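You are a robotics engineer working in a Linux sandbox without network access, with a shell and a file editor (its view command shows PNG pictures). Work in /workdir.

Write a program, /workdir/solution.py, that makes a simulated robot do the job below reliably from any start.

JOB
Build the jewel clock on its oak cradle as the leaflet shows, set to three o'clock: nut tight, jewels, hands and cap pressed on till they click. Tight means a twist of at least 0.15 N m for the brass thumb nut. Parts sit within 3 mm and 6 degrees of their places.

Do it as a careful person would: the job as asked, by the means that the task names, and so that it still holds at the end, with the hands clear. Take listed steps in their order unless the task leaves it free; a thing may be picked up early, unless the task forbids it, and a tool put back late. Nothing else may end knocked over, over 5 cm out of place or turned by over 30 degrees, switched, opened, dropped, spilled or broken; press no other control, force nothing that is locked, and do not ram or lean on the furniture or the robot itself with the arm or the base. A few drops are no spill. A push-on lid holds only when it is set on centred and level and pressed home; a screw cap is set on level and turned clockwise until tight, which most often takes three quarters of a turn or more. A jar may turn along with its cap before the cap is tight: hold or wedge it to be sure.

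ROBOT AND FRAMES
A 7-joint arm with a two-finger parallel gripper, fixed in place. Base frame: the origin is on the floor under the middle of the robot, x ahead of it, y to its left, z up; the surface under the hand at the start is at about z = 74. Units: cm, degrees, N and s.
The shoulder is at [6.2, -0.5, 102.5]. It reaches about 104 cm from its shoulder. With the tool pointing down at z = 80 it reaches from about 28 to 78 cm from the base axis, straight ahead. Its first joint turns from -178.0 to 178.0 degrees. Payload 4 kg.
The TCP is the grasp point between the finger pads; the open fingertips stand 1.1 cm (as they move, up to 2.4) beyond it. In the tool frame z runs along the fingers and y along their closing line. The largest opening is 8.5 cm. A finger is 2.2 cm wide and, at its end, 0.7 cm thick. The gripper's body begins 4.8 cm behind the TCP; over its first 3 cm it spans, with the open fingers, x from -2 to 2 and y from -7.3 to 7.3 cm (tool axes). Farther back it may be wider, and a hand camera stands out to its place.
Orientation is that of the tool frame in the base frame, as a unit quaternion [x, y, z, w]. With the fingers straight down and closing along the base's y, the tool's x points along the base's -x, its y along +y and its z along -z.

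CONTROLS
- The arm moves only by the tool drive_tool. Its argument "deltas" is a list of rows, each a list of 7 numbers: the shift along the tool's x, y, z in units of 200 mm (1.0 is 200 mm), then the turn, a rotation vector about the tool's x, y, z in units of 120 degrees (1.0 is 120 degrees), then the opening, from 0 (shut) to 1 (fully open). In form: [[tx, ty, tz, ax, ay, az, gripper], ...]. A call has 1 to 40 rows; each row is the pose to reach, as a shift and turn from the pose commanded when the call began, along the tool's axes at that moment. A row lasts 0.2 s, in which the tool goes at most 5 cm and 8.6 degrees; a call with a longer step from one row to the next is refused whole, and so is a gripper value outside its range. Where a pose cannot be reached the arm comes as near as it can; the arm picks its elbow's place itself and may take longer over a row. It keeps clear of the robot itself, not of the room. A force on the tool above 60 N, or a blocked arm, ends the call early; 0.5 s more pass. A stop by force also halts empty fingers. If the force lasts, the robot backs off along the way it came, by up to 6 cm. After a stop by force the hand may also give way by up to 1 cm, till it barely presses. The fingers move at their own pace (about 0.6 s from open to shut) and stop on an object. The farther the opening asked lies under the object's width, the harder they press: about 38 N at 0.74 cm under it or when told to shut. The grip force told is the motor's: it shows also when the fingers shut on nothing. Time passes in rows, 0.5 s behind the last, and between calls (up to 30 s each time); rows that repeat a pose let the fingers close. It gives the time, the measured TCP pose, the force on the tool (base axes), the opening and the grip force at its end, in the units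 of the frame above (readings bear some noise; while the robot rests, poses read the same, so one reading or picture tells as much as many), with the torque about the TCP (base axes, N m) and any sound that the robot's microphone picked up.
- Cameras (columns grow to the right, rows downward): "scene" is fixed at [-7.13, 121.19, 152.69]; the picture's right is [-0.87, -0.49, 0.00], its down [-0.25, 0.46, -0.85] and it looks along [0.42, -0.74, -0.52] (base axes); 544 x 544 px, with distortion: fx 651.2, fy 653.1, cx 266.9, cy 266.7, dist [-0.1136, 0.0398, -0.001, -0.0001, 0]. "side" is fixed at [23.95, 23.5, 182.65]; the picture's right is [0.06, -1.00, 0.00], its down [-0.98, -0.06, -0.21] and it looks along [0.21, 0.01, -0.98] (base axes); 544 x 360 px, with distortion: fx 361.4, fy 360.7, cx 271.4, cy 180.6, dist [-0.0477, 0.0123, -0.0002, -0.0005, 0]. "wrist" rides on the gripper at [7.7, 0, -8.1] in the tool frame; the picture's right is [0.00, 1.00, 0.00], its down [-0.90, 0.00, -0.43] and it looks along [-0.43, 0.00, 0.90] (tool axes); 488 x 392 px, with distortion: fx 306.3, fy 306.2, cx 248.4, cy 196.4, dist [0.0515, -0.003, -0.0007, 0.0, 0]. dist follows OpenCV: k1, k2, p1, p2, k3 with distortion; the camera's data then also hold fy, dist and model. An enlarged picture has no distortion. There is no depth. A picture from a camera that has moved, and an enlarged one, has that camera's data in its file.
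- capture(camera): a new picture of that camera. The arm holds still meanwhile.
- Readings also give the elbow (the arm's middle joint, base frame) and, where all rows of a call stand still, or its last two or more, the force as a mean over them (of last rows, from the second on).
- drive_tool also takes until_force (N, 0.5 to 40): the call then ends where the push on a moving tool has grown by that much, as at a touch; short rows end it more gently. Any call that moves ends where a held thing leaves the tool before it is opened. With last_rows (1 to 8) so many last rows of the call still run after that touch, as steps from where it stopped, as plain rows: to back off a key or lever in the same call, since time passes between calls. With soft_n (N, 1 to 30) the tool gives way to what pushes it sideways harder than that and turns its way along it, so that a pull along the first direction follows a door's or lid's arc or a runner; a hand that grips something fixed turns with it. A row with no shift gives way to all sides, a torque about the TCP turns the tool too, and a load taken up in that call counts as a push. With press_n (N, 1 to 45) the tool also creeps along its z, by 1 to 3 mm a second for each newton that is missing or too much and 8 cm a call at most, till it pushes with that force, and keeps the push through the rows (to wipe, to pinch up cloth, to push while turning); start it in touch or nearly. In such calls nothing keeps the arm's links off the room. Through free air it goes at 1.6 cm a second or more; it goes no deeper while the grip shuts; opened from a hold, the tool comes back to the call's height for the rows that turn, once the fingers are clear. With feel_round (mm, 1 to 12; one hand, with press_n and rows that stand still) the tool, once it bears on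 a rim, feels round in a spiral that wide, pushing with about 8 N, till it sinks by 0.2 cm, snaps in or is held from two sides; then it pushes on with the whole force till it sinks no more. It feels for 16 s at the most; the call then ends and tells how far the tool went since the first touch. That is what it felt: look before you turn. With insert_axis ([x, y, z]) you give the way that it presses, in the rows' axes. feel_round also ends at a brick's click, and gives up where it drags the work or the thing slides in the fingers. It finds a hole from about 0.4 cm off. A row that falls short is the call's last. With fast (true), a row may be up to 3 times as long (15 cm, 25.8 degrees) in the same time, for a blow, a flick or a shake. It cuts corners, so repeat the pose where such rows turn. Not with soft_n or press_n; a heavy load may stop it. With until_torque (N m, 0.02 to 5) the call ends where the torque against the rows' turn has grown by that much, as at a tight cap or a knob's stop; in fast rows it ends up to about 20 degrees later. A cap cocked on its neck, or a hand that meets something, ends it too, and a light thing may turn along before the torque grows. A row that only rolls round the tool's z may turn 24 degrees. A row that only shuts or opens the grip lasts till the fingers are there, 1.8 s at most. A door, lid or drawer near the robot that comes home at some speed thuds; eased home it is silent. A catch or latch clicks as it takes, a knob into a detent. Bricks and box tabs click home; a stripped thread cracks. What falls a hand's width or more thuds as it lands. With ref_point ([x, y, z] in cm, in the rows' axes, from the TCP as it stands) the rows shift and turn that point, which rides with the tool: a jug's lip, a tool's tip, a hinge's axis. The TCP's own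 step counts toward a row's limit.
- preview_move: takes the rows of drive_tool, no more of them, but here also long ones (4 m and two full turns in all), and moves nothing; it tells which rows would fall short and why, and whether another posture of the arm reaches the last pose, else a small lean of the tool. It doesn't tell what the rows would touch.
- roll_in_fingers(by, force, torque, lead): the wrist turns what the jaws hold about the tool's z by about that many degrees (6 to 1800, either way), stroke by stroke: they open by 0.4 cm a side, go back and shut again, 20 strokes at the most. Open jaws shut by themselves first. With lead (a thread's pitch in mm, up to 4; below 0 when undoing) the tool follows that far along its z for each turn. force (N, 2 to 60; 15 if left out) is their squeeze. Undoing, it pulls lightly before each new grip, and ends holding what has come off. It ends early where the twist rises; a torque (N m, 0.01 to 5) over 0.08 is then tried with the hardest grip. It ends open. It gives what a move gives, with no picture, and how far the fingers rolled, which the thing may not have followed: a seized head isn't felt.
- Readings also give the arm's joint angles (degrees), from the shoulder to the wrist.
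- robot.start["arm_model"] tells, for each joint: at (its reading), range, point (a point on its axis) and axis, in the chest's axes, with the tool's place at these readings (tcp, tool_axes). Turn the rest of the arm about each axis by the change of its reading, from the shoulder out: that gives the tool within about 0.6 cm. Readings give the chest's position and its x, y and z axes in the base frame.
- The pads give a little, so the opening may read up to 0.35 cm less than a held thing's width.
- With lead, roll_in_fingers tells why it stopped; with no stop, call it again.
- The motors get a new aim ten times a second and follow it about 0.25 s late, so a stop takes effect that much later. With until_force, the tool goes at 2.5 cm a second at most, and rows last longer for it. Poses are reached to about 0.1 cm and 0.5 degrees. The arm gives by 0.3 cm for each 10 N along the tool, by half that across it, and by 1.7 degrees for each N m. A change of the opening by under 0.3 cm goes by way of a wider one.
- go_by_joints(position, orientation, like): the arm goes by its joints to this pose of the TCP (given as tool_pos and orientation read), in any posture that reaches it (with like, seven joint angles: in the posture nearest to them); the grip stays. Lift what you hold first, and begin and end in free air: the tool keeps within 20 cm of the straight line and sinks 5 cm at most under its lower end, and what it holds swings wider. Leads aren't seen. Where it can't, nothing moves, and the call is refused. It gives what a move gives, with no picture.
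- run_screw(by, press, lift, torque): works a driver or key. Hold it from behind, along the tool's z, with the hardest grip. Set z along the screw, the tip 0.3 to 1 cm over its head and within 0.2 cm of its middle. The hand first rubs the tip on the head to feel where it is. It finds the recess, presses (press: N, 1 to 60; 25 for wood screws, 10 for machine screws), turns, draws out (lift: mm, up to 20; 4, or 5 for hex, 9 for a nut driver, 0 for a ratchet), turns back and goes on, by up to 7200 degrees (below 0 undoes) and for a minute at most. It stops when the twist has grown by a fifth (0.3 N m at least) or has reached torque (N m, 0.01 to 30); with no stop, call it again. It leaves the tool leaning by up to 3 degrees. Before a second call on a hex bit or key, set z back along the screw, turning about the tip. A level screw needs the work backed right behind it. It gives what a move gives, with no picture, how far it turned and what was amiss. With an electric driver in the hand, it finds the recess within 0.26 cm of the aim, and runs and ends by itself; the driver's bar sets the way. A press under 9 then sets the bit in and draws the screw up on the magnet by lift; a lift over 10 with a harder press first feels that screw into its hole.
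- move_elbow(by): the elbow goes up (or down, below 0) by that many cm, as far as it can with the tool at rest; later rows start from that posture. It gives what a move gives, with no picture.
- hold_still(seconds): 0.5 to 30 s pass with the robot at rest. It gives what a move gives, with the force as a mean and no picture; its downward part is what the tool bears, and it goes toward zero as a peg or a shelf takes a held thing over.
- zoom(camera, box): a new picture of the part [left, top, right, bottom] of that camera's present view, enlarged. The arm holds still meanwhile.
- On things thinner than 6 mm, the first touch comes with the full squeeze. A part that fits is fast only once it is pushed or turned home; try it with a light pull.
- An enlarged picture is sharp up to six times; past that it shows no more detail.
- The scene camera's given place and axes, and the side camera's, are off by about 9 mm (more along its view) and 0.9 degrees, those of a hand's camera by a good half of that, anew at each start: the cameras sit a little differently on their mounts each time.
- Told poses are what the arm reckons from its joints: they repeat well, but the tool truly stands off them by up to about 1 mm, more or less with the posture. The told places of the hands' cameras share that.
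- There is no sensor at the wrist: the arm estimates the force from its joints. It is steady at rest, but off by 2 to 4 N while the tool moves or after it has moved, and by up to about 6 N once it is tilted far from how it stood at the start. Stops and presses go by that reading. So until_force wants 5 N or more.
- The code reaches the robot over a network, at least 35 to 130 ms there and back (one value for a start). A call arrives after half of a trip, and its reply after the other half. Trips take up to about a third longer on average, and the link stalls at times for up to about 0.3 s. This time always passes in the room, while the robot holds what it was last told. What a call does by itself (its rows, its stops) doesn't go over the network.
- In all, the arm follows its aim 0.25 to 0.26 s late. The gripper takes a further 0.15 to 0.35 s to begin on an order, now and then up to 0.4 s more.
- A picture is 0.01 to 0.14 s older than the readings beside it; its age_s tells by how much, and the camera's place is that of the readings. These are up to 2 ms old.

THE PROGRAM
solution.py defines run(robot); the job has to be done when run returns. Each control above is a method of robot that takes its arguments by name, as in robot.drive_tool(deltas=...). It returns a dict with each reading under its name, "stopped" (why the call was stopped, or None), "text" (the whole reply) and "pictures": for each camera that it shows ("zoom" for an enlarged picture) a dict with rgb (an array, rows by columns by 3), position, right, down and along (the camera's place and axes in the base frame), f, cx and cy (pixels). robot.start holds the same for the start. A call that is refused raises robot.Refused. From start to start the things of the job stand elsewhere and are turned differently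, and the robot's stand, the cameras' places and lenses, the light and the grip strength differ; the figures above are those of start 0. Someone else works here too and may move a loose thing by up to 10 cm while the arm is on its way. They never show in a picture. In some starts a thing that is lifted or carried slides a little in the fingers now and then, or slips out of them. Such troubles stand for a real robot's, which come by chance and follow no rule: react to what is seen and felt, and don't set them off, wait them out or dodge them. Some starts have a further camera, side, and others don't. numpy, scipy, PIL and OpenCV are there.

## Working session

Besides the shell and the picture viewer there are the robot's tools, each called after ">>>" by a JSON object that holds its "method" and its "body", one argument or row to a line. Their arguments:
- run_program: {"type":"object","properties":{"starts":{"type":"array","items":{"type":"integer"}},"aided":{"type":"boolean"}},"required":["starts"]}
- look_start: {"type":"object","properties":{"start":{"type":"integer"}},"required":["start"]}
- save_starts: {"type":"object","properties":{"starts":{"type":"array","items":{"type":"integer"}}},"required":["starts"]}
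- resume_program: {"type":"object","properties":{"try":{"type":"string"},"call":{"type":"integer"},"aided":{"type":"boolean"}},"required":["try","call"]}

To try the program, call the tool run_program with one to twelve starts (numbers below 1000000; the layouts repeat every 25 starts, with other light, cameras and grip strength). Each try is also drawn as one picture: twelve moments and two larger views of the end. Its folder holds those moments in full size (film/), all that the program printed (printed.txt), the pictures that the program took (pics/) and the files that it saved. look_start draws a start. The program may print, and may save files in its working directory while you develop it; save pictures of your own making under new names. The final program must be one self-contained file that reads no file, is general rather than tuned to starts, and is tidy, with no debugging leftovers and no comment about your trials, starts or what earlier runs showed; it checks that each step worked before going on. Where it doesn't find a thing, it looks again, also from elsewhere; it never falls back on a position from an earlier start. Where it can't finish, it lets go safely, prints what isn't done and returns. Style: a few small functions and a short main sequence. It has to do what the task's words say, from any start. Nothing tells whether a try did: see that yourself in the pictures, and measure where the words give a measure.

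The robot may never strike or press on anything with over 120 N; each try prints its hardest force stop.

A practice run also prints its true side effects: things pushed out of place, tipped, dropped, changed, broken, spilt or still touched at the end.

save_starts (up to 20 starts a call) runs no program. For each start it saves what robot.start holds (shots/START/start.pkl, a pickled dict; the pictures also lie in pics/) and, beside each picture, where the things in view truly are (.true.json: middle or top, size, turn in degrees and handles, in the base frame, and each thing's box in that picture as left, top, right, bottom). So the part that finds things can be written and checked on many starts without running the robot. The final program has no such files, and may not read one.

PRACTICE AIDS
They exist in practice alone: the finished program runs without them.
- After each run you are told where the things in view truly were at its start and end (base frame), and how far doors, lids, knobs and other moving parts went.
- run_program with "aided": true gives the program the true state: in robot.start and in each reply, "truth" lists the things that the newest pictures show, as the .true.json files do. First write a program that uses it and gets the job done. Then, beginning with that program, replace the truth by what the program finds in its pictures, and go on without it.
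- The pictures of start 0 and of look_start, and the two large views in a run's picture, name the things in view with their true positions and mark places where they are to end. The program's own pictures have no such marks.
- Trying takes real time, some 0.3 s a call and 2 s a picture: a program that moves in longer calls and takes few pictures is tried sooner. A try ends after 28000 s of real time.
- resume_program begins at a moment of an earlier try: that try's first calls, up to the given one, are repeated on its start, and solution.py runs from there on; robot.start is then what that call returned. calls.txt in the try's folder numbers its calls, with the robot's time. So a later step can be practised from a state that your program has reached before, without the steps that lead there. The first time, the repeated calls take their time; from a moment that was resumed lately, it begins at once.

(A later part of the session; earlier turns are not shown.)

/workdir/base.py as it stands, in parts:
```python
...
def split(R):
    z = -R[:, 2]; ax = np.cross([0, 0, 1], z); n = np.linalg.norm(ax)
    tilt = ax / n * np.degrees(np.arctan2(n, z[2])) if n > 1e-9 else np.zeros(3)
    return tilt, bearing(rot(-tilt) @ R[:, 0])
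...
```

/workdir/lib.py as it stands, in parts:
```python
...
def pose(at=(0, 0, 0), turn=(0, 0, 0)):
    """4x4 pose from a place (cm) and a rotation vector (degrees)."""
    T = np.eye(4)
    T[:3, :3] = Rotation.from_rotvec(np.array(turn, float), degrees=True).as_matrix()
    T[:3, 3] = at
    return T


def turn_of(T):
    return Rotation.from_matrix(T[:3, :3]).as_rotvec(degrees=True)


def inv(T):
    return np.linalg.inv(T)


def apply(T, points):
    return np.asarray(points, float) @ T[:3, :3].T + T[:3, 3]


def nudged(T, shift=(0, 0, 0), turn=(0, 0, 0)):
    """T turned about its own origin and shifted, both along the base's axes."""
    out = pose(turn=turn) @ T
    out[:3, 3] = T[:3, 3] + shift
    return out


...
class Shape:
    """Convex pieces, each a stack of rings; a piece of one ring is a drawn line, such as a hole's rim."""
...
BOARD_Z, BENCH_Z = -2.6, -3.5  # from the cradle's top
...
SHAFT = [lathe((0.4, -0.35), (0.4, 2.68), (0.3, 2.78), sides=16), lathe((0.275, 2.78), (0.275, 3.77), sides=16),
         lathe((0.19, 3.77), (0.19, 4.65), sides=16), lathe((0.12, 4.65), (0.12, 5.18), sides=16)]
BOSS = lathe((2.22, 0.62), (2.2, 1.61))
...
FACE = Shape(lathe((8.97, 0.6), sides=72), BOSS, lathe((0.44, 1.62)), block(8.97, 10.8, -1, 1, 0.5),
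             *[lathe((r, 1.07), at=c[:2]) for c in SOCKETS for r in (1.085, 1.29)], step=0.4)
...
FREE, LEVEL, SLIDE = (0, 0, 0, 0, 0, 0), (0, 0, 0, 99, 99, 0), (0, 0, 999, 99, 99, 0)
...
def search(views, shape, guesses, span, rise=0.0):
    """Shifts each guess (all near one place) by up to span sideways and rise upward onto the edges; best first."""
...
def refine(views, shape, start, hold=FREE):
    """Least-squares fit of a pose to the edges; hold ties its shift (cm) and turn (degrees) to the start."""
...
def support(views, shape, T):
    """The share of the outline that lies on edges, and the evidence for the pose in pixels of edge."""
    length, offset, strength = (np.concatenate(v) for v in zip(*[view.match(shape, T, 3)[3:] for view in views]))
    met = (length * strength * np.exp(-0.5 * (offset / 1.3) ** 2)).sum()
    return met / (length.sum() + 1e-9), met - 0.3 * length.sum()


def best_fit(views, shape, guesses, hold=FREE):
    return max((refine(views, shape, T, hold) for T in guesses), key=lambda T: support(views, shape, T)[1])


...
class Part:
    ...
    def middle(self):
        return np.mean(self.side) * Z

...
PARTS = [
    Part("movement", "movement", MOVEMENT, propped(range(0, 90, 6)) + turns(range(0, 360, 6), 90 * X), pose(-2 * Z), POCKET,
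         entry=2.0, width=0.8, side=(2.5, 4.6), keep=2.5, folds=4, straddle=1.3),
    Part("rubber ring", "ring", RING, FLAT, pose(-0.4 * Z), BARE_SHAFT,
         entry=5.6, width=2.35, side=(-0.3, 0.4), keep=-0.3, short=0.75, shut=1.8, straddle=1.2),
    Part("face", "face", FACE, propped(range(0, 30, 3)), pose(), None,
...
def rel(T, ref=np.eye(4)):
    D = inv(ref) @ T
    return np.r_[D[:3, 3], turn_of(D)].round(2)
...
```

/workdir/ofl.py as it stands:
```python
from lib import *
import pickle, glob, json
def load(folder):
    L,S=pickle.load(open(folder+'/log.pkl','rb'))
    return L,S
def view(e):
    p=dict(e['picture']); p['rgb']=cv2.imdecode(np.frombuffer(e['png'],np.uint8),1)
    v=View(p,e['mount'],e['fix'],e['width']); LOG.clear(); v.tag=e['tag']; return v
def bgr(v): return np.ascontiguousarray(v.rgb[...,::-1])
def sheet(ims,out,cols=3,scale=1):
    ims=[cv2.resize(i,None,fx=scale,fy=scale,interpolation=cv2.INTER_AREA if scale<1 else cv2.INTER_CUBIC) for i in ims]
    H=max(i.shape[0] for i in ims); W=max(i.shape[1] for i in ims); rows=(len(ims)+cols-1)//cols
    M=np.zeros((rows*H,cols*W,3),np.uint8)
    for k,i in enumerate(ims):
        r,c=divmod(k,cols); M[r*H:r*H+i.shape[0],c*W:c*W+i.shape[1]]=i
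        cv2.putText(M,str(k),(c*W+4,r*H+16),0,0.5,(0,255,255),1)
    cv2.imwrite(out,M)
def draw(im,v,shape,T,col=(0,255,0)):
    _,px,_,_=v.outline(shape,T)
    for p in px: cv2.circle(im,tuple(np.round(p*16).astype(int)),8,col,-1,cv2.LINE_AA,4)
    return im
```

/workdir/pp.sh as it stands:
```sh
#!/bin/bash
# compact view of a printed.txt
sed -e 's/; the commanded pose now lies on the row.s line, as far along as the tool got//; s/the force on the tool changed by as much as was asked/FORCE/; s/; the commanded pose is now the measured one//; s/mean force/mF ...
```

```bash
cd /workdir && ./pp.sh 017_start9 'stroke' 200 | sed -n '1,175p'
```

```text
[14] calibrated [0.27 -0.2 -0.96 0.24 -0.48 -0.09 0.25 0.29 1.08 -0.03] 0.68
[18] calibrated [0.27 -0.18 -1.01 0.23 -0.48 -0.09 0.24 0.29 1.14 -0.04] 0.7
[31] == next movement 41.9 J3 7.2
[35] recognise movement 0.78 True [-13.52 -18.45 -2.53 0.14 0.25 -90.11]
[35] hold 0.1 0.47 [np.float64(75.07675487469433), 0] -0.0 -3.4
[37] above 0.78 [0.01 0 0 0 0 -0.09] [-0.01 0.01 0 0.13 0.02 -0.07]
[40] grip 0.73 45.0
[44] in hand 0.63 [0.06 0.06 -0.08 -0.71 -0.27 -0.11] 0.73
[44] mark 0.85 [0.04 0.02 0 0 0 0]
[46] in F [1.3, -0.4, -0.4] Tz 0.01 w 0.73 stopped in row 14: FORCE
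[46] gap 0.08 [0.04 0.08]
[47] let go F [1.2, -0.1, -1.5] Tz -0.07 w 1.51 
[52] seated movement 0.75 [-0.03 -0.04 0.08] [0.21 0.12 -0.09]
[52] == next rubber ring 73.5 J3 -2.2
[56] recognise rubber ring 0.69 True [-11.58 24.46 -1.55 1.26 -0.23 -0.52]
[56] hold 0.2 0.03 [np.float64(389.7834620089928), 0] -0.0 -4.45
[58] above 0.84 [0.03 -0.01 0 0 0 0] [0.02 0 -0.01 0.1 -0.04 -0.15]
[61] grip 2.31 25.8
[65] in hand 0.74 [0.01 0.07 -0.13 -4.22 2.27 -1.88] 2.37
[65] mark 0.43 [-0.3 -0.21 0 0 0 0]
[67] in F [2.9, -0.6, 0.3] Tz 0.06 w 2.37 stopped in row 19: FORCE
[67] gap 2.36 [0.02 0.09]
[68] let go F [-0.3, -0.6, -2.3] Tz 0.02 w 3.2 
[73] seated rubber ring 0.76 [0.03 0.34 0.07] [-0.59 0.62 -1.53]
[73] == next face 102.5 J3 -3.5
[77] recognise face 0.8 True [3.87 28.57 -2.62 0.36 0.51 -0.01]
[77] hold 0.65 0.91 [np.float64(374.9876767378901), 10] 10.0 -15.24
[80] above 0.75 [0.1 -0.05 0 0. 0 0.] [0.04 0.02 -0.03 -0.06 0.13 -0.15]
[83] grip 4.24 44.3
[87] in hand 0.74 [0.04 0.07 0.02 0.44 -0.32 0.29] 4.24
[89] in F [0.6, -1.1, 2.8] Tz -0.37 w 4.24 
[89] gap 0.0 [0.05 0.12]
[91] let go F [-0.5, -1.7, -1.7] Tz -0.09 w 5.07 
[96] seated face 0.79 [-0.06 0.14 -0.01] [0.02 0.54 -0.11]
[96] == next washer 138.0 J3 -6.3
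[100] recognise washer 0.77 True [-11.57 30.47 -1.6 0.59 1.22 0.26]
[100] hold 0.2 0.04 [np.float64(404.6048781367849), 0] 0.0 6.0
[102] above 0.84 [0.01 -0.01 0 0 0 0] [-0.01 -0.01 -0.01 0.02 0.01 0.08]
[105] grip 2.81 44.7
[109] in hand 0.76 [-0.07 0.07 -0.01 -2.35 -0.84 0.28] 2.81
[109] mark 0.52 [0.02 -0.07 0 0. 0 0]
[111] in F [-0.1, -1.2, -0.2] Tz 0.04 w 2.81 
[111] gap -0.34 [0.01 -0.03]
[112] let go F [0.2, -0.4, -0.2] Tz 0.05 w 3.64 
[117] seated washer 0.5 [0.03 -0.12 0.04] [0.08 0.38 0.06]
[117] == next nut 165.9 J3 -6.3
[121] recognise nut 0.7 True [-8.16 35.01 -2.49 3.75 -1.11 -3.16]
[121] hold 0.63 0.03 [np.float64(406.93371759023876), 0] 0.0 4.84
[123] above 0.53 [0.01 -0.01 0 0 0 0] [0. 0 0 0.11 0.07 0.01]
[126] grip 2.37 44.6
[130] in hand 0.65 [0.07 0.07 -0.13 -1.31 2.48 1.13] 2.37
[130] mark 0.52 [-0.01 -0.01 0 0. 0 0]
[132] in F [1.0, -0.9, 0.5] Tz -0.03 w 2.31 stopped in row 18: FORCE
[132] gap 0.08 [0.02 0.05]
[133] first turn F [1.7, -0.7, -0.3] Tz 0.02 w 2.31 
[134] let go F [1.1, 0.9, -2.3] Tz -0.04 w 3.12 
[190] tighten F [-0.5, 0.4, -1.9] Tz -0.01 w 2.24 stopped in row 15: TORQUE
[190] 59.59
[196] seated nut 0.52 [0. -0.07 0.03] [0.39 -0.51 3.71]
[196] == next red jewel at 12 337.9 J3 -7.4
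[200] recognise red jewel at 12 0.83 True [3.79 -28.49 -2.53 0.41 0.3 1.89]
[200] hold 1.34 0.01 [np.float64(343.12955139338777), 0] -0.0 2.05
[202] above 0.69 [0.01 -0.06 0 0. 0 0] [-0.02 0.02 0.01 0.12 -0.04 0.19]
[205] grip 2.0 44.7
red jewel at 12: it slipped out of the fingers
[207] TROUBLE red jewel at 12 it slipped out of the fingers
[216] clock 0.69 [-0.06 0.1 0 0 0.01 -120.07]
[220] recognise red jewel at 12 0.78 True [4.59 -23.97 -2.5 0.47 0.25 -0.56]
[220] hold 1.34 0.01 [np.float64(345.6620338622436), 0] -0.0 -1.9
[222] above 0.67 [-0.03 -0.02 0 0. 0 0.] [0.01 0.02 -0.02 0.04 -0.01 -0.02]
[225] grip 2.0 45.0
[229] in hand 0.67 [-0.01 0.07 0.01 -0.13 -0.01 -0.45] 2.0
[229] mark 0.71 [0.06 0.15 0 0 0 0.06]
[231] in F [0.0, -3.0, 5.1] Tz 0.0 w 2.0 
[231] gap -0.04 [0.08 0.03]
[232] push 12 F [1.2, -2.2, -0.2] Tz -0.1 w 2.0 stopped in row 8: FORCE
[232] gap -0.02 [0.08 0.02]
[233] push 18 F [-2.0, -4.0, 11.4] Tz -0.05 w 2.0 
[233] gap -0.06 [0.11 0.04]
[237] in hand 0.69 [0 -0.01 0.01 0.34 -0.14 -0.9] 2.0
[237] mark 0.67 [0.01 0.06 0 0 0 -0.07]
[239] in F [0.7, -1.2, 3.0] Tz -0.02 w 2.0 
[239] gap -0.08 [-0.05 -0.02]
[240] push 12 F [0.8, -1.5, 0.7] Tz 0.01 w 2.0 stopped in row 8: FORCE
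[240] gap -0.06 [-0.05 -0.02]
[241] push 18 F [-1.8, -4.6, 13.2] Tz 0.0 w 2.0 
[241] gap -0.11 [-0.04 0]
[245] in hand 0.7 [0.01 0.01 -0.02 0 -0.18 1.34] 2.0
[245] mark 0.68 [-0.01 0 0 0 0 0.05]
[247] in F [1.8, -0.5, -1.6] Tz -0.04 w 2.0 stopped in row 7: FORCE
[247] gap -0.03 [0.06 0.02]
[248] push 12 F [0.9, -0.3, -0.7] Tz -0.04 w 2.0 stopped in row 8: FORCE
[248] gap -0.03 [0.07 0.03]
[249] push 18 F [-1.6, -3.8, 10.8] Tz -0.04 w 2.0 
[249] gap -0.08 [0.08 0.04]
red jewel at 12: it does not go on
[250] TROUBLE red jewel at 12 it does not go on
[250] spot 3.62 0.33 [-10. -15.93 0.41]
[252] down F [0.9, -1.1, -0.8] Tz 0.0 w 2.0 
[258] clock 0.68 [-0.14 -0.15 0 0 0.01 120.36]
[262] recognise red jewel at 12 0.81 True [-9.98 -15.95 -2.5 0.36 0.41 6.14]
[262] hold 1.34 0.05 [np.float64(339.09259270543794), 0] -0.0 -7.01
[264] above 0.7 [-0.01 -0.05 0 0 0. 0] [-0.01 0.01 0.01 0.03 0.05 -0.1]
[267] grip 2.0 44.8
[271] in hand 0.68 [0.01 0.08 -0.02 0.03 -0.21 -0.96] 2.0
[271] mark 0.64 [0.1 -0.11 0 0. 0 0.09]
[273] in F [-1.2, -3.1, 5.7] Tz -0.01 w 2.0 heard: snap
[273] gap -0.02 [0.01 -0.04]
[275] let go F [1.0, 0.8, -1.7] Tz -0.09 w 2.83 
[277] == next orange jewel at 1 452.1 J3 -6.1
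[281] recognise orange jewel at 1 0.75 True [10. -34.9 -2.58 0.3 0.36 4.93]
[281] hold 1.77 0.8 [np.float64(340.8609936788494), 10] 10.0 5.37
[283] above 0.72 [0.01 -0.02 0 0. 0 0] [-0.02 0 -0.01 0.14 0.06 0.08]
[286] grip 1.95 44.8
[290] in hand 0.7 [-0.04 0.06 0.05 1.27 -0.25 -3.94] 1.95
[290] mark 0.72 [0.01 0.03 0 0 0 -0.04]
[292] in F [0.0, -1.7, 5.7] Tz 0.05 w 1.95 heard: snap
[292] gap -0.0 [0.04 -0.06]
[294] let go F [1.0, -0.2, -1.5] Tz 0.04 w 2.76 
[295] == next yellow jewel at 2 475.4 J3 -17.0
[299] recognise yellow jewel at 2 0.81 True [9.28 -28.48 -2.56 0.35 0.43 3.]
[299] hold 1.52 0.39 [np.float64(341.7519126205178), 5] 5.0 0.77
[302] above 0.72 [0.01 -0.03 0 0. 0 0] [0.01 0.02 -0.02 -0.01 0.02 0.05]
[305] grip 2.0 44.9
[309] in hand 0.66 [-0.03 0.09 -0.1 -0.33 -0.36 -3.1] 1.95
[309] mark 0.7 [0.02 -0.08 0 0 0 0.11]
[311] in F [0.7, -0.3, -1.0] Tz -0.01 w 1.95 heard: snap|stopped in row 7: FORCE
[311] gap 0.07 [-0.02 -0.01]
[312] let go F [1.2, -0.3, -2.3] Tz -0.01 w 2.76 
[313] == next green jewel at 3 498.0 J3 -8.3
[317] recognise green jewel at 3 0.76 True [14.04 -16.98 -2.53 0.37 0.45 0.84]
[317] hold 1.77 0.81 [np.float64(359.08989728857927), 10] 10.0 6.26
[319] above 0.77 [0.01 -0.03 0 0. 0 0] [0.03 0 -0.03 -0.08 0.11 -0.09]
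[323] grip 1.95 45.3
[327] in hand 0.67 [0.05 0.06 -0.06 -0.13 -0.18 1.51] 1.95
[327] mark 0.69 [-0.02 -0.01 0 0 0 -0.01]
[329] in F [-0.2, -0.1, 0.7] Tz -0.08 w 1.95 heard: snap|stopped in row 7: FORCE
[329] gap 0.03 [-0.03 -0.01]
[330] let go F [-0.2, -0.9, -0.3] Tz -0.07 w 2.76 
[331] == next blue jewel at 4 521.1 J3 -4.5
[335] recognise blue jewel at 4 0.63 True [-0.05 -24.81 -2.63 0.75 1.09 5.03]
[335] hold 1.34 0.0 [np.float64(339.6311013385622), 0] 0.0 -0.15
[337] above 0.72 [-0.02 0.01 0 0. 0 0] [0.02 0 0.02 0.02 -0.05 0.04]
[340] grip 2.0 45.3
blue jewel at 4: it slipped out of the fingers
[342] TROUBLE blue jewel at 4 it slipped out of the fingers
[350] clock 0.68 [-0.11 0.15 0 0 0.01 -150.13]
[354] recognise blue jewel at 4 0.38 True [-3.31 -6.14 1.1 178.36 -2.74 -3.59]
[361] recognise blue jewel at 4 0.78 True [-1.44 -16.15 -2.58 0.51 0.16 8.02]
[361] hold 1.34 0.05 [np.float64(351.71173979518045), 0] -0.0 7.07
[363] above 0.74 [0.02 -0.04 0 0. 0 0] [0 0.02 -0.01 -0.02 -0.02 0.03]
[366] grip 2.0 44.8
[370] in hand 0.62 [-0.02 0.08 -0.1 0.09 -0.17 1.43] 2.0
[370] mark 0.74 [-0.05 0.1 0 0 0 -0.04]
[372] in F [-0.5, -3.3, 3.4] Tz 0.0 w 2.0 
[372] gap -0.02 [0. 0]
[373] push 12 F [-2.2, -6.0, 13.0] Tz 0.05 w 2.0 
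[373] gap -0.04 [0.03 0.01]
[374] push 18 F [-4.5, -10.5, 25.4] Tz 0.02 w 2.0 
[374] gap -0.06 [0.05 0.04]
[380] in hand 0.64 [0.02 0 -0.01 0.49 -0.29 -0.71] 2.0
[380] mark 0.71 [-0.01 0 0 0 0 -0.1]
[382] in F [-0.7, -0.8, 3.9] Tz -0.02 w 2.0 
[382] gap -0.0 [-0.01 -0.01]
[383] push 12 F [-1.9, -4.8, 14.6] Tz -0.05 w 2.0 
[383] gap -0.03 [0.01 0.02]
[384] push 18 F [-4.1, -9.7, 26.1] Tz -0.04 w 2.0 
[384] gap -0.04 [0.04 0.03]
[390] in hand 0.64 [-0.01 0 0.02 -0.11 0.1 1.04] 2.0
[390] mark 0.72 [0.07 0.01 0 0 0 0.13]
[392] in F [1.3, -0.5, -2.4] Tz -0.1 w 2.0 stopped in row 7: FORCE
[392] gap -0.0 [0.04 0.08]
[393] push 12 F [-0.1, -2.9, 9.9] Tz -0.12 w 2.0 
[393] gap -0.03 [0.05 0.09]
[394] push 18 F [-2.6, -7.8, 21.8] Tz -0.12 w 2.0 
```

```bash
cd /workdir && cat > show.py <<'E'
import sys
from ofl import *
# show.py cols scale RUN:callA-callB[,callC-callD] ...
cols=int(sys.argv[1]); sc=float(sys.argv[2]); ims=[]
for spec in sys.argv[3:]:
    run,rs=spec.split(':'); L,S=load('runs/'+run)
    rs=[[int(x) for x in (r.split('-')*2)[:2]] for r in rs.split(',')]
    for n,e in enumerate(L):
        if not any(a<=e['call']<=b for a,b in rs): continue
        im=cv2.imdecode(np.frombuffer(e['png'],np.uint8),1)[...,::-1].copy()
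        g=float(os.environ.get('G',1))
        if g!=1: im=(255*(im/255)**g).astype(np.uint8)
        if not os.environ.get('RAW'):
          for px,col in zip(e.get('fits',[]),[(0,255,0),(255,0,255),(255,255,0),(0,0,255)]*5):
            for p in px: cv2.circle(im,tuple(int(x) for x in np.round(p*16)),10,col,-1,cv2.LINE_AA,4)
        im=cv2.resize(im,None,fx=sc,fy=sc,interpolation=cv2.INTER_AREA if sc<1 else cv2.INTER_CUBIC)
        cv2.putText(im,f"{run[-8:]} #{n} c{e.get('call')} {e['tag']}",(30,16),0,0.45,(255,255,255),1)
        ims.append(im)
sheet(ims,'v/show.png',cols)
E
sed -i '1i import os' show.py; G=0.7 python3 show.py 3 1 017_start10:428-436 017_start9:607-615 017_start0:484-492
```

```text
(no output)
```

View /workdir/v/show.png

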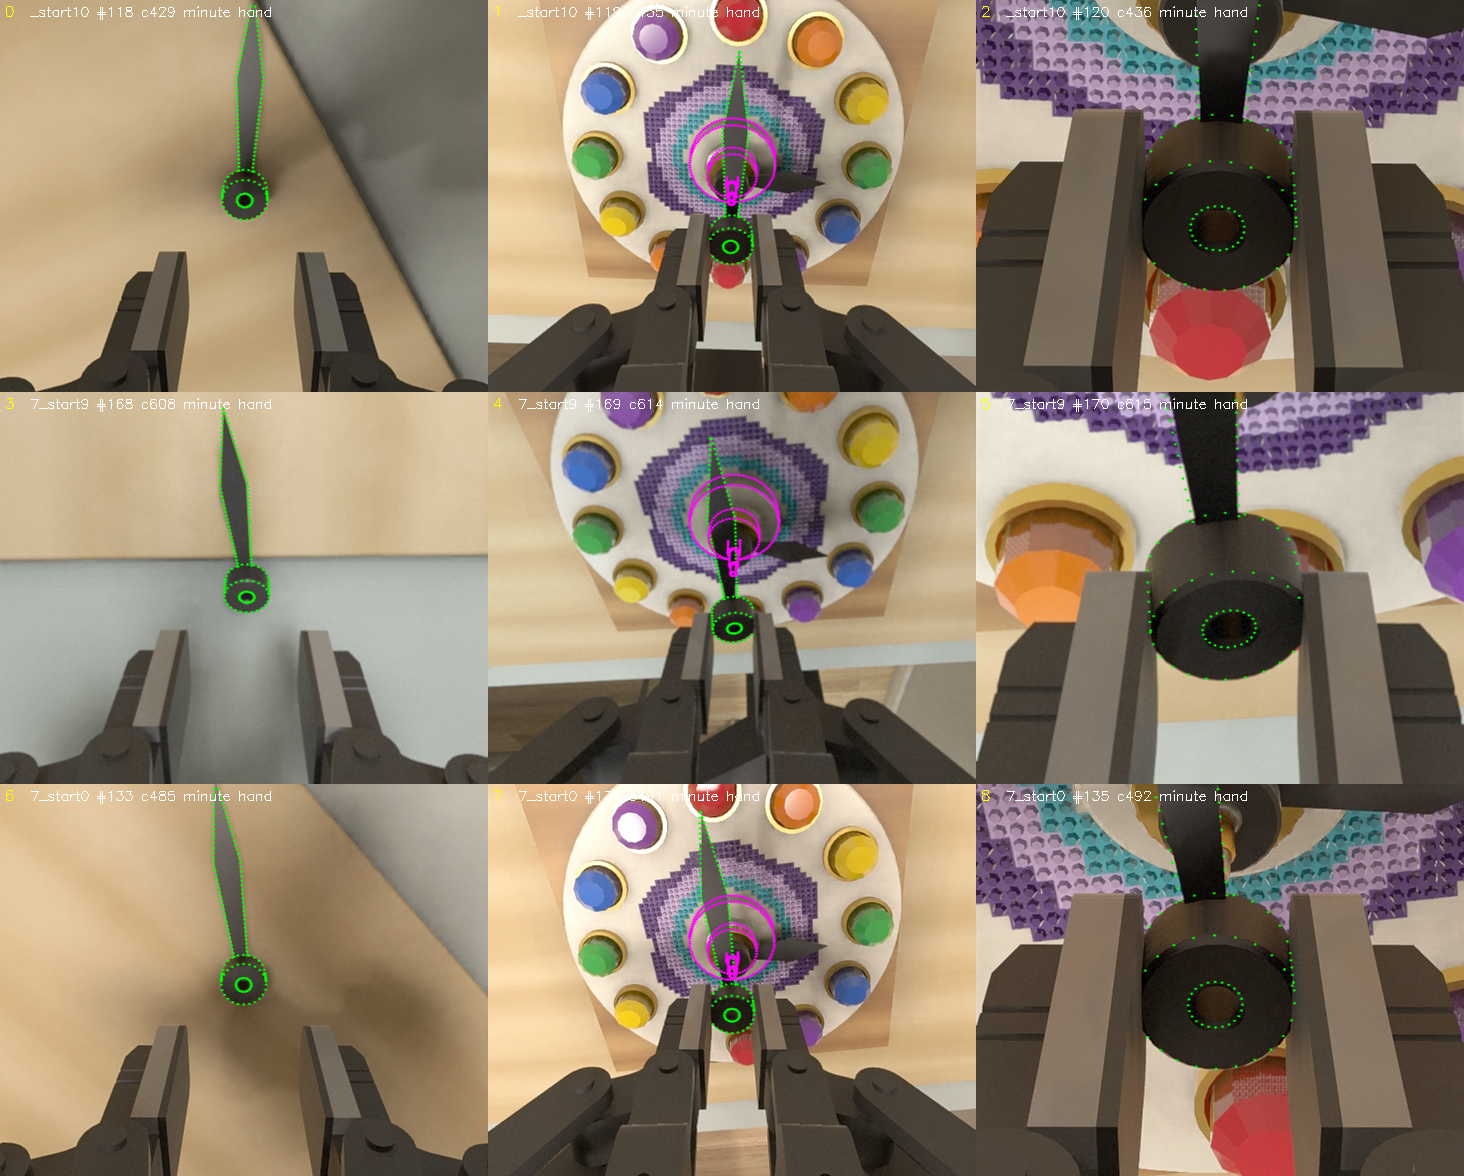

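```bash
cd /workdir && cat > t11.py <<'E'
import sys
from ofl import *
# compare marks in hover pictures, and 2-view fits of axis parts, in the frame of the clock at the part's checkpoint
BOSS_ONLY=Shape(BOSS); SH=Shape(*SHAFT[1:])
for run in sys.argv[1:]:
    L,S=load('runs/'+run); ck=S['ck']; calls=sorted(ck)
    print('=====',run)
    for name in ['face','washer','nut','hour hand','minute hand','cap']:
        part=[p for p in PARTS if p.name==name][0]
        es=[e for e in L if e['tag']==name]
        k=[c for c in calls if ck[c]['name']=='next washer'][0]; C=ck[k]['bench']['clock']
        vs=[view(e) for e in es[-2:]]
        out=[]
        for nm,shape,T in [(name,part.shape,C@part.seat),('face',FACE,C),('boss',BOSS_ONLY,C),('shaft',SH,C)]:
            if nm=='shaft' and name in('minute hand','cap'): continue
            R=best_fit(vs,shape,search(vs,shape,[T],0.4,0.3),LEVEL)
            out.append(f"{nm} {(inv(C)@R)[:3,3]-(inv(C)@T)[:3,3]} {support(vs,shape,R)[0]:.2f}")
        print('2v ',' | '.join(out), 'cam',apply(inv(C),vs[0].camera[:3,3]).round(0))
        if name=='face': continue
        v=view(es[-4]); out=[]
        for nm,shape in [('mark',part.mark),('face',FACE),('boss',BOSS_ONLY)]:
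            R=best_fit([v],shape,search([v],shape,[C],0.4),SLIDE)
            out.append(f"{nm} {(inv(C)@R)[:2,3]} {support([v],shape,R)[0]:.2f}")
        R=refine([v],FACE,R,LEVEL); out.append(f"faceZ {(inv(C)@R)[:3,3]}")
        print('   hover',' | '.join(out),'cam',apply(inv(C),v.camera[:3,3]).round(0))
E
python3 t11.py 017_start0 017_start10 017_start9
```

```text
===== 017_start0
2v  face [ 0.   -0.   -0.02] 0.80 | face [ 0.   -0.   -0.02] 0.80 | boss [-0.03 -0.01 -0.06] 0.81 | shaft [-0.06 -0.02  0.22] 0.75 cam [10. -3. 26.]
2v  washer [-0.01  0.01  0.07] 0.54 | face [-0.04 -0.05  0.05] 0.40 | boss [-0.04 -0.05  0.03] 0.44 | shaft [-0.07 -0.02  0.19] 0.46 cam [ 8. -3. 23.]
   hover mark [-0.05 -0.02] 0.58 | face [-0.06 -0.04] 0.66 | boss [-0.05 -0.03] 0.64 | faceZ [-0.04 -0.02  0.04] cam [ 6.  4. 17.]
2v  nut [-0.18 -0.   -0.01] 0.51 | face [-0.07  0.02 -0.01] 0.37 | boss [-0.07  0.02 -0.01] 0.42 | shaft [-0.15  0.    0.16] 0.52 cam [ 8. -3. 23.]
   hover mark [-0.06 -0.02] 0.58 | face [-0.06 -0.02] 0.64 | boss [-0.05 -0.02] 0.63 | faceZ [-0.04 -0.01  0.04] cam [ 6.  3. 18.]
2v  hour hand [-0.06  0.05  0.07] 0.73 | face [0.03 0.07 0.02] 0.67 | boss [ 0.02  0.06 -0.03] 0.67 | shaft [-0.05  0.05 -0.09] 0.54 cam [ 8. -2. 24.]
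   hover mark [0.01 0.05] 0.73 | face [0.04 0.06] 0.74 | boss [0.01 0.05] 0.85 | faceZ [0.04 0.06 0.03] cam [ 7.  1. 18.]
2v  minute hand [-0.08  0.04  0.03] 0.78 | face [0.05 0.07 0.03] 0.71 | boss [0.02 0.06 0.02] 0.68 cam [ 9. -2. 26.]
   hover mark [0.03 0.06] 0.56 | face [0.05 0.05] 0.72 | boss [0.03 0.06] 0.65 | faceZ [0.05 0.05 0.01] cam [ 7. -1. 18.]
2v  cap [0.04 0.09 0.11] 0.70 | face [0.11 0.1  0.05] 0.39 | boss [0.1  0.1  0.03] 0.36 cam [ 8. -2. 26.]
   hover mark [0.02 0.07] 0.40 | face [0.03 0.06] 0.63 | boss [0.02 0.06] 0.51 | faceZ [0.04 0.07 0.03] cam [ 7.  2. 18.]
===== 017_start10
2v  face [-0.    0.    0.02] 0.82 | face [-0.    0.    0.02] 0.82 | boss [-0.04  0.   -0.04] 0.79 | shaft [ 0.   -0.01  0.24] 0.73 cam [ 8. -6. 26.]
2v  washer [-0.01  0.02  0.03] 0.51 | face [-0.03 -0.04  0.  ] 0.39 | boss [-0.04 -0.04 -0.03] 0.40 | shaft [-0.04 -0.05  0.15] 0.46 cam [ 7. -5. 23.]
   hover mark [-0.03 -0.06] 0.59 | face [-0.04 -0.05] 0.67 | boss [-0.03 -0.06] 0.63 | faceZ [-0.01 -0.06  0.04] cam [ 8. -0. 18.]
2v  nut [-0.04  0.05  0.03] 0.53 | face [ 0.03 -0.02 -0.02] 0.34 | boss [ 0.03 -0.01 -0.05] 0.39 | shaft [-0.05  0.01  0.1 ] 0.53 cam [ 7. -5. 23.]
   hover mark [-0.04 -0.05] 0.54 | face [-0.05 -0.04] 0.64 | boss [-0.04 -0.05] 0.57 | faceZ [-0.04 -0.05  0.01] cam [ 8. -0. 19.]
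2v  hour hand [0.01 0.06 0.1 ] 0.68 | face [0.11 0.02 0.04] 0.66 | boss [0.1  0.03 0.02] 0.61 | shaft [0.03 0.04 0.12] 0.57 cam [ 7. -5. 24.]
   hover mark [ 0.01 -0.05] 0.53 | face [ 0.04 -0.05] 0.70 | boss [ 0.02 -0.04] 0.64 | faceZ [ 0.04 -0.05  0.03] cam [ 1. -8. 18.]
2v  minute hand [-0.11 -0.04  0.07] 0.80 | face [ 0.01 -0.08  0.02] 0.73 | boss [-0.02 -0.09 -0.01] 0.64 cam [ 7. -5. 26.]
   hover mark [ 0.09 -0.  ] 0.54 | face [0.13 0.  ] 0.69 | boss [ 0.1  -0.01] 0.66 | faceZ [0.13 0.   0.04] cam [ 8.  0. 18.]
2v  cap [-0.11 -0.04  0.03] 0.58 | face [-0.03 -0.07  0.01] 0.31 | boss [ 0.03 -0.07 -0.01] 0.31 cam [ 7. -5. 26.]
   hover mark [-0.06 -0.11] 0.33 | face [-0.04 -0.11] 0.61 | boss [0.54 0.  ] 0.34 | faceZ [ 0.48  0.02 -0.3 ] cam [ 6.  1. 20.]
===== 017_start9
2v  face [-0.    0.   -0.01] 0.77 | face [-0.    0.   -0.01] 0.77 | boss [-0.03 -0.01 -0.05] 0.79 | shaft [-0.07 -0.08  0.18] 0.70 cam [ 9. -5. 26.]
2v  washer [-0.05 -0.17  0.03] 0.49 | face [-0.01 -0.05  0.02] 0.34 | boss [-0.02 -0.05  0.  ] 0.36 | shaft [-0.05 -0.1   0.16] 0.43 cam [ 8. -4. 23.]
   hover mark [ 0.01 -0.07] 0.50 | face [-0.01 -0.05] 0.59 | boss [ 0.01 -0.06] 0.61 | faceZ [ 0.03 -0.04  0.06] cam [ 8.  2. 18.]
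2v  nut [-0.05 -0.13  0.01] 0.52 | face [ 0.01 -0.11 -0.02] 0.31 | boss [-0.   -0.1  -0.04] 0.34 | shaft [-0.05 -0.11  0.16] 0.48 cam [ 8. -5. 23.]
   hover mark [ 0.01 -0.08] 0.51 | face [-0.   -0.05] 0.59 | boss [-0.   -0.06] 0.61 | faceZ [ 0.08 -0.06  0.12] cam [ 8. -0. 19.]
2v  hour hand [ 0.14 -0.03  0.05] 0.48 | face [0.2  0.01 0.01] 0.60 | boss [ 0.18 -0.02 -0.06] 0.60 | shaft [ 0.17 -0.03 -0.09] 0.52 cam [ 8. -5. 24.]
   hover mark [ 0.17 -0.03] 0.70 | face [ 0.21 -0.  ] 0.67 | boss [ 0.19 -0.02] 0.79 | faceZ [ 0.21 -0.    0.02] cam [ 8.  3. 18.]
2v  minute hand [0.11 0.02 0.06] 0.77 | face [0.17 0.04 0.05] 0.66 | boss [0.16 0.02 0.06] 0.65 cam [ 8. -5. 26.]
   hover mark [ 0.23 -0.06] 0.45 | face [ 0.24 -0.05] 0.54 | boss [ 0.25 -0.07] 0.50 | faceZ [ 0.21 -0.03  0.02] cam [10. -1. 16.]
2v  cap [ 0.17 -0.02  0.12] 0.58 | face [0.2  0.01 0.08] 0.34 | boss [ 0.15 -0.02 -0.11] 0.29 cam [ 8. -4. 26.]
   hover mark [ 0.18 -0.04] 0.38 | face [ 0.2  -0.03] 0.55 | boss [ 0.2  -0.04] 0.46 | faceZ [ 0.23 -0.02  0.05] cam [ 8.  1. 19.]
```

```bash
cd /workdir && grep -h -A1 -E "in hand" runs/017_start*/printed.txt | grep mark | awk '{printf "%s ", $3} END {print ""}'; ./pp.sh 017_start4 'stroke|let go' 200 | sed -n '/next hour/,/49[0-9]. TROUBLE/p'; G=0.7 python3 show.py 4 0.8 017_start9:64-73 017_start4:413-425,446-460
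```

```text
0.87 0.72 0.62 0.62 0.68 0.72 0.75 0.76 0.71 0.73 0.78 0.77 0.79 0.77 0.65 0.68 0.73 0.56 0.4 0.85 0.67 0.59 0.58 0.69 0.7 0.8 0.73 0.71 0.71 0.76 0.79 0.76 0.73 0.63 0.65 0.54 0.54 0.31 0.93 0.65 0.58 0.62 0.66 0.72 0.71 0.76 0.72 0.71 0.76 0.77 0.76 0.78 0.65 0.65 0.77 0.85 0.43 0.52 0.52 0.71 0.67 0.68 0.64 0.72 0.7 0.69 0.74 0.71 0.72 0.7 0.66 0.72 0.74 0.76 0.7 0.61 0.64 0.7 0.69 0.69 0.45 0.37 
[410] == next hour hand 645.6 J3 22.0
[415] recognise hour hand 0.88 True [5.29 -21.01 -2.56 0.36 1.14 74.94]
[415] dark [0.53 0.28]
[415] hold 0.56 1.17 [np.float64(120.14188090643388), 0] 0.0 -153.47
[417] above 0.16 [-0.08 0.69 0 0. 0 1.81] [-0.01 -0.04 -0.01 0.09 -0.01 -0.18]
hour hand: it has been moved
[417] TROUBLE hour hand it has been moved
[425] recognise hour hand 0.86 True [-0.11 -22.04 -2.66 -1.02 -0.26 72.99]
[425] dark [0.53 0.31]
[425] hold 0.56 1.17 [np.float64(152.17878687711877), 0] 0.0 -121.37
[427] above 0.84 [0.01 0.04 0 0 0. -0.38] [0. -0.03 0 0.17 -0.08 -0.04]
[430] grip 1.51 29.8
[437] in hand 0.57 [-0.03 0.06 -0.01 -0.21 -1.09 -0.19] 1.51
[437] mark 0.77 [-0.02 0.04 0 0 0 0]
[439] in F [0.0, -1.4, 6.4] Tz 0.17 w 1.51 heard: snap
[439] gap -0.02 [-0.07 0.05]
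[446] seated hour hand 0.78 [-0.09 0 0.01] [0.37 -0.04 -0.52]
[446] == next minute hand 711.2 J3 -24.3
[450] recognise minute hand 0.57 True [-6.48 -40.75 -2.78 173.9 8.64 -9.09]
[450] dark [0.55 0.4]
[450] hold none
[450] hold none
minute hand: the fingers cannot get at it
[450] TROUBLE minute hand the fingers cannot get at it
[458] recognise minute hand 0.68 True [-4.93 -39.93 -2.79 88.32 4.06 -3.61]
[458] dark [0.22 0.44]
[458] hold none
[458] hold 2.09 4.39 [np.float64(-85.09167843499571), 90] 0.0 -56.68
[460] above 0.51 [0.01 0 0.51 -0.1 1.13 0] [0.03 -0.02 -0.01 0.02 -0.14 -0.08]
minute hand: the fingers met something
[462] TROUBLE minute hand the fingers met something
[470] recognise minute hand 0.68 True [-4.89 -40.9 -3.26 -93.21 -6.12 5.4]
[470] dark [0.23 0.5]
[470] hold none
[470] hold none
minute hand: the fingers cannot get at it
[470] TROUBLE minute hand the fingers cannot get at it
[478] recognise minute hand 0.6 True [-6.48 -40.75 -3.36 -3.62 3.32 5.81]
[478] dark [0.58 0.44]
[478] hold 0.86 1.22 [np.float64(264.2855187711813), 0] 3.78 -56.21
[480] above 0.56 [-0.02 0.09 0 0.01 0.01 -0.19] [0.01 -0.02 0 -0.04 -0.01 0.06]
minute hand: the fingers met something
[482] TROUBLE minute hand the fingers met something
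[490] recognise minute hand 0.6 True [-6.46 -40.67 -3.37 2.58 0.88 4.52]
[490] dark [0.56 0.46]
[490] hold 0.86 1.06 [np.float64(265.539836981619), 0] -0.0 -56.18
[492] above 0.57 [-0.01 0.05 0 0. 0 -0.69] [0 -0.01 0.03 0.03 -0.06 -0.19]
[496] grip 1.36 29.5
minute hand: it slipped out of the fingers
[497] TROUBLE minute hand it slipped out of the fingers
```

View /workdir/v/show.png

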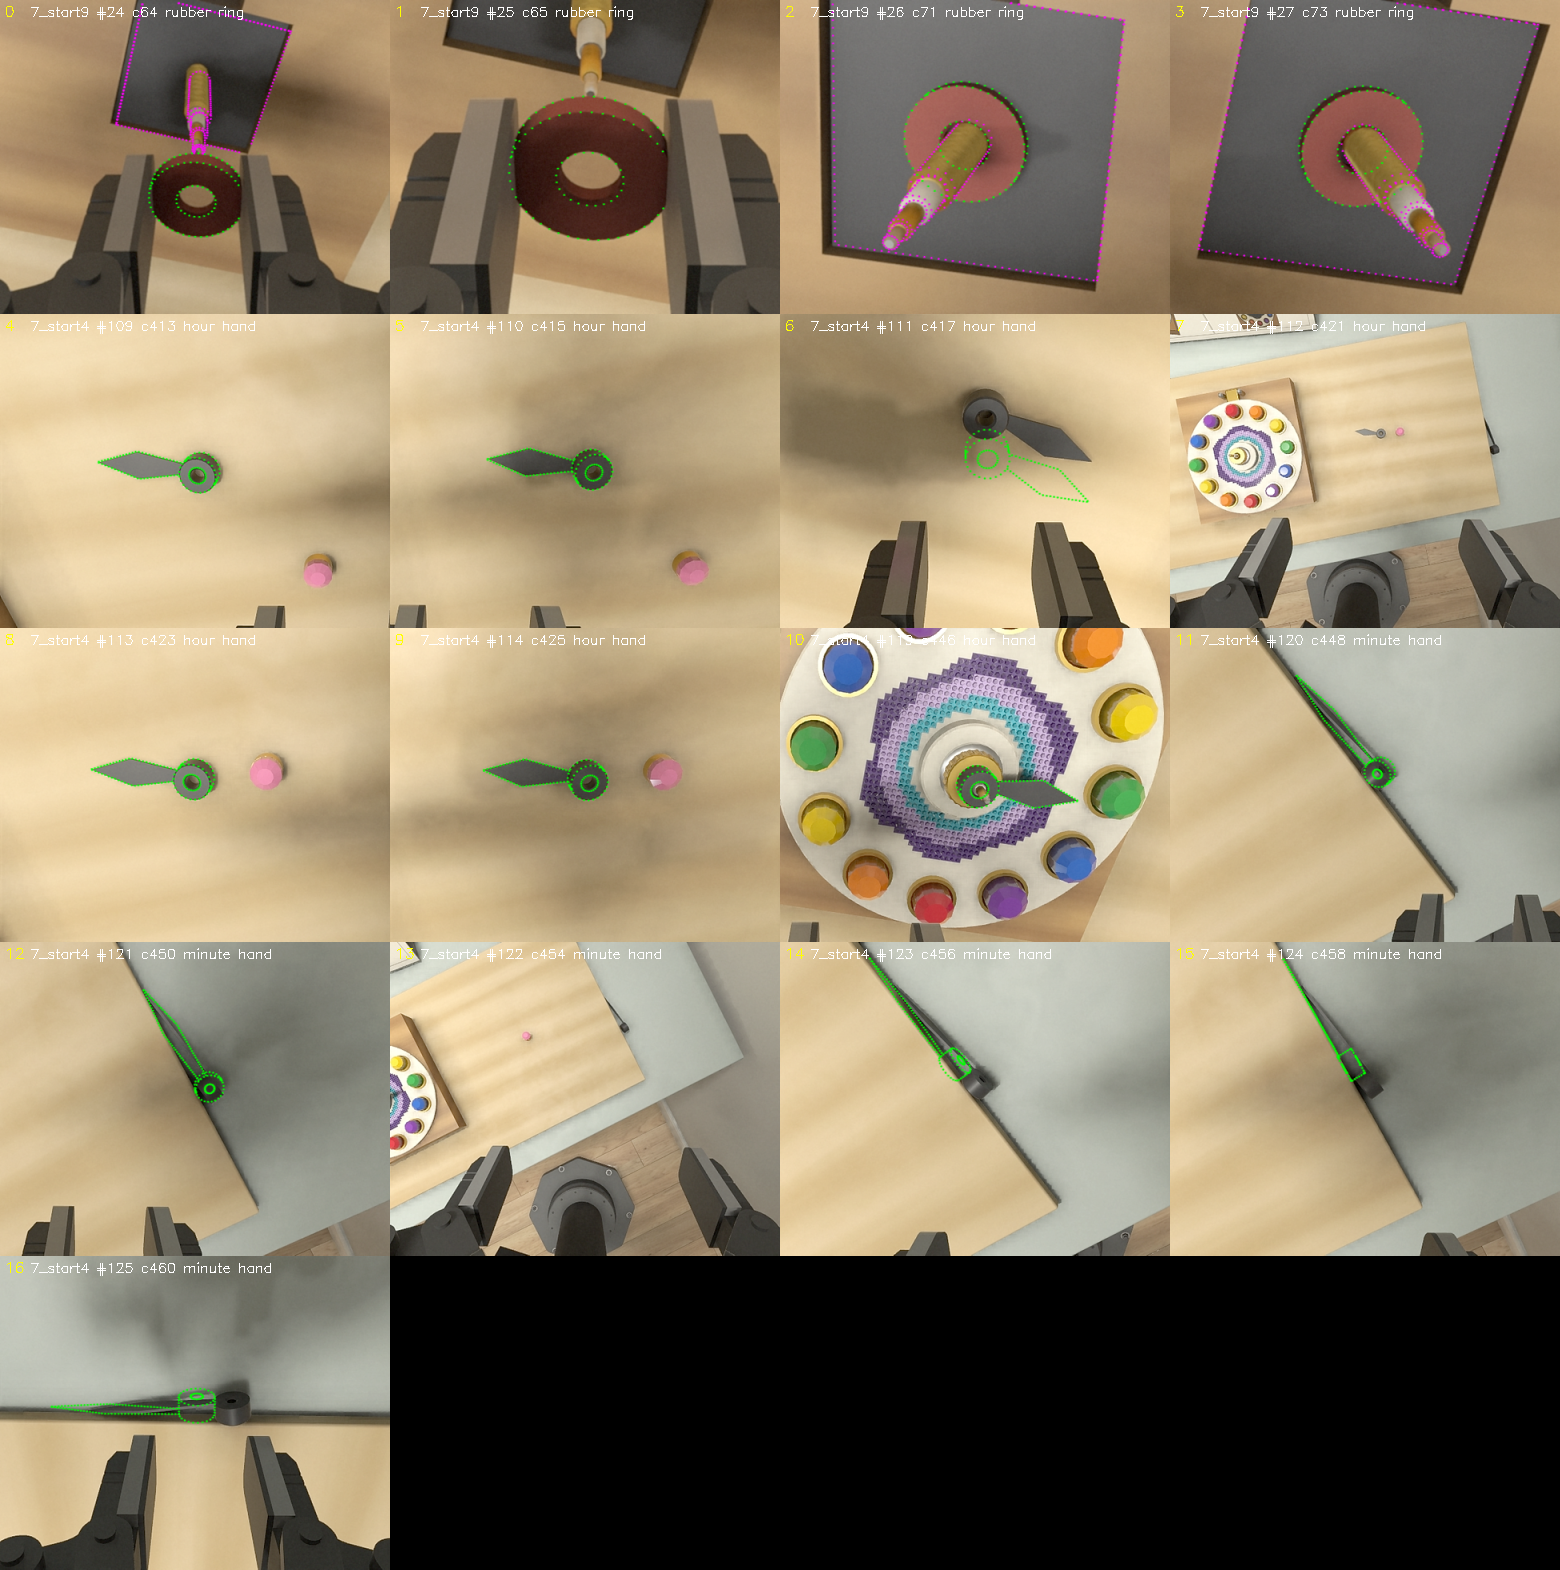

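```bash
cd /workdir && cat > t12.py <<'E'
import sys,time
from ofl import *
import lib
L,S=load('runs/017_start4'); ck=S['ck']; k=max(ck); F=ck[k]['bench']['frame']
class B: frame=F
part=PARTS[-2]
vs=[view(e) for e in L[120:122]]
spot=apply(F,(-6.3,-40.7,BOARD_Z+0.7))
def rec(vs,part,spot,turns_):
    t=time.time()
    guesses=[]
    for turn in turns_:
        T = pose(turn=turn_of(F)) @ turn
        centre = apply(T, min(part.middle[2], 1) * Z)
        guesses.append(nudged(T, np.r_[(spot - centre)[:2], spot[2] - 0.9 - apply(T, part.shape.corners)[:, 2].min()]))
    gs=search(vs,part.shape,guesses,3.5,1.4)[:12]
    out=[]
    for g in gs:
        T=refine(vs,part.shape,g); out.append((support(vs,part.shape,T),T))
    out.sort(key=lambda o:-o[0][1])
    for s,T in out[:6]: print(np.round(s,2),rel(T,F))
    print(time.time()-t)
    return out[0][1]
TS=[pose(turn=y*Z)@pose(turn=p*Y)@pose(turn=r*X) for y in range(0,360,6) for p,r in [(0,0),(-18,0),(0,90),(0,-90),(-8,180),(-8,35),(-8,-35)]]
T=rec(vs,part,spot,TS)
ims=[]
for v in vs+[view(L[125])]:
    im=cv2.resize(bgr(v),None,fx=1,fy=1); ims.append((255*(im/255)**0.6).astype(np.uint8))
for v in vs+[view(L[125])]:
    ims.append(draw((255*(bgr(v)/255)**0.6).astype(np.uint8),v,part.shape,T))
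sheet(ims,'v/show.png',3)
E
python3 t12.py
```

```text
[  0.59 242.89] [  -6.53  -40.89   -2.85 -170.66  -11.06   -2.84]
[  0.58 237.89] [ -6.42 -40.75  -3.32  -2.27   1.9    5.55]
[  0.66 236.83] [ -4.91 -40.93  -3.1  -91.47  -6.38   4.36]
[  0.66 236.3 ] [ -4.88 -39.94  -2.74  87.53   3.92  -3.42]
[  0.55 211.06] [ -6.41 -40.69  -3.46  28.32  -7.17   7.29]
[  0.54 205.01] [ -6.47 -40.78  -3.43 -38.91 -10.31   3.38]
1.5830519199371338
```

View /workdir/v/show.png

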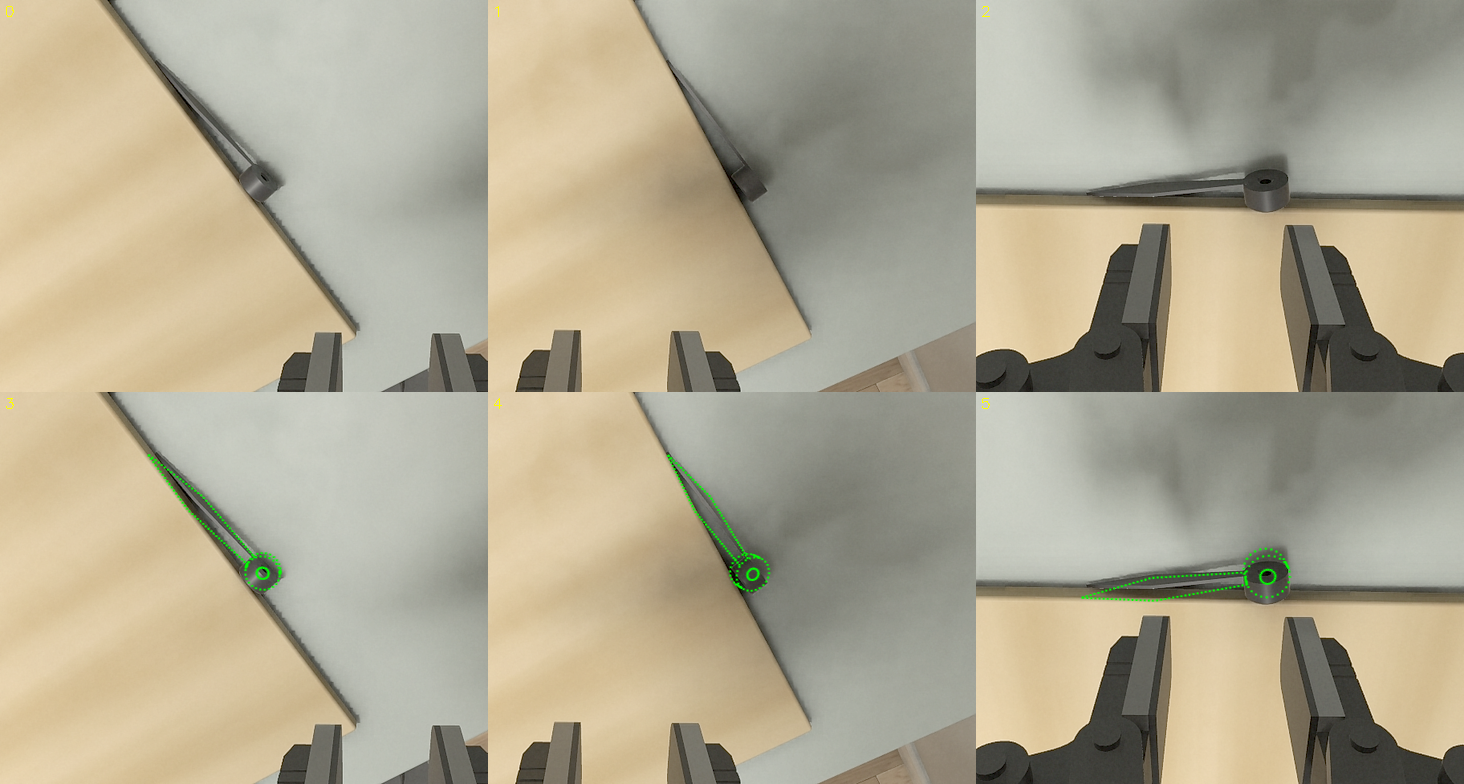

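```bash
cd /workdir && ./pp.sh 017_start0 'stroke|let go' 200 | sed -n '/next green jewel at 9/,/next blue jewel at 10/p;/next minute/,/483. hold/p'; G=0.7 python3 show.py 4 0.8 017_start0:362-402,472-483
```

```text
[360] == next green jewel at 9 553.2 J3 -7.8
[364] recognise green jewel at 9 0.77 True [-19.01 2.65 -1.75 -179.58 8.44 -0.58]
[364] hold none
[364] hold 1.37 5.32 [np.float64(129.60657340626364), 145] -35.0 7.69
[366] above 0.74 [-0.02 0.06 0 0 0. 5.07] [-0.01 0.01 0 -0.04 -0.09 -0.02]
[369] grip 2.0 37.5
[370] spot 2.63 55.0 [-9.28 16.81 -0.09]
[372] down F [3.1, 0.7, 6.1] Tz 0.2 w 2.0 
[375] == turned green jewel at 9 576.4 J3 5.8
[379] recognise green jewel at 9 0.73 True [-8.56 17.62 -1.62 -34.71 85.06 31.93]
[379] hold none
[379] hold 1.01 2.42 [np.float64(1.7512881441601706), 65] -25.0 -0.47
[381] above 0.72 [0 0.03 -0.06 0.76 0.02 0] [0. 0.01 -0.03 -0.02 0.12 -0.04]
[384] grip 2.0 37.8
[385] spot 2.86 55.0 [-9.12 16.96 -0.09]
[387] down F [2.6, 3.0, 5.5] Tz -0.01 w 2.0 
[389] == turned green jewel at 9 598.5 J3 6.9
[393] recognise green jewel at 9 0.86 True [-8.16 17.94 -2.57 -0.21 0.18 6.98]
[393] hold 1.34 0.01 [np.float64(398.18761892357475), 0] -0.0 2.08
[395] above 0.73 [-0.02 -0.01 0 0 0 0.] [0. 0.01 0.01 -0.08 -0.02 -0.08]
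[398] grip 2.0 37.5
[402] in hand 0.68 [0.05 -0.04 0.03 0.39 -0.39 2.25] 2.0
[402] mark 0.77 [0. 0 0 0. 0 -0.08]
[404] in F [-2.0, -1.9, 5.5] Tz 0.08 w 2.0 heard: snap
[404] gap -0.06 [0 -0.05]
[407] == next blue jewel at 10 620.6 J3 -4.4
[471] == next minute hand 708.6 J3 -4.6
[475] recognise minute hand 0.66 True [15.96 -8.42 -3.68 -68.44 -73.04 63.38]
[475] dark [0.57 0.59]
[475] hold none
[475] hold none
minute hand: the fingers cannot get at it
[475] TROUBLE minute hand the fingers cannot get at it
[483] recognise minute hand 0.89 True [10.24 -23.31 -2.56 -2.05 -1.61 52.44]
[483] dark [0.54 0.18]
[483] hold 0.56 0.52 [np.float64(352.51810349440746), 0] 0.0 48.61
```

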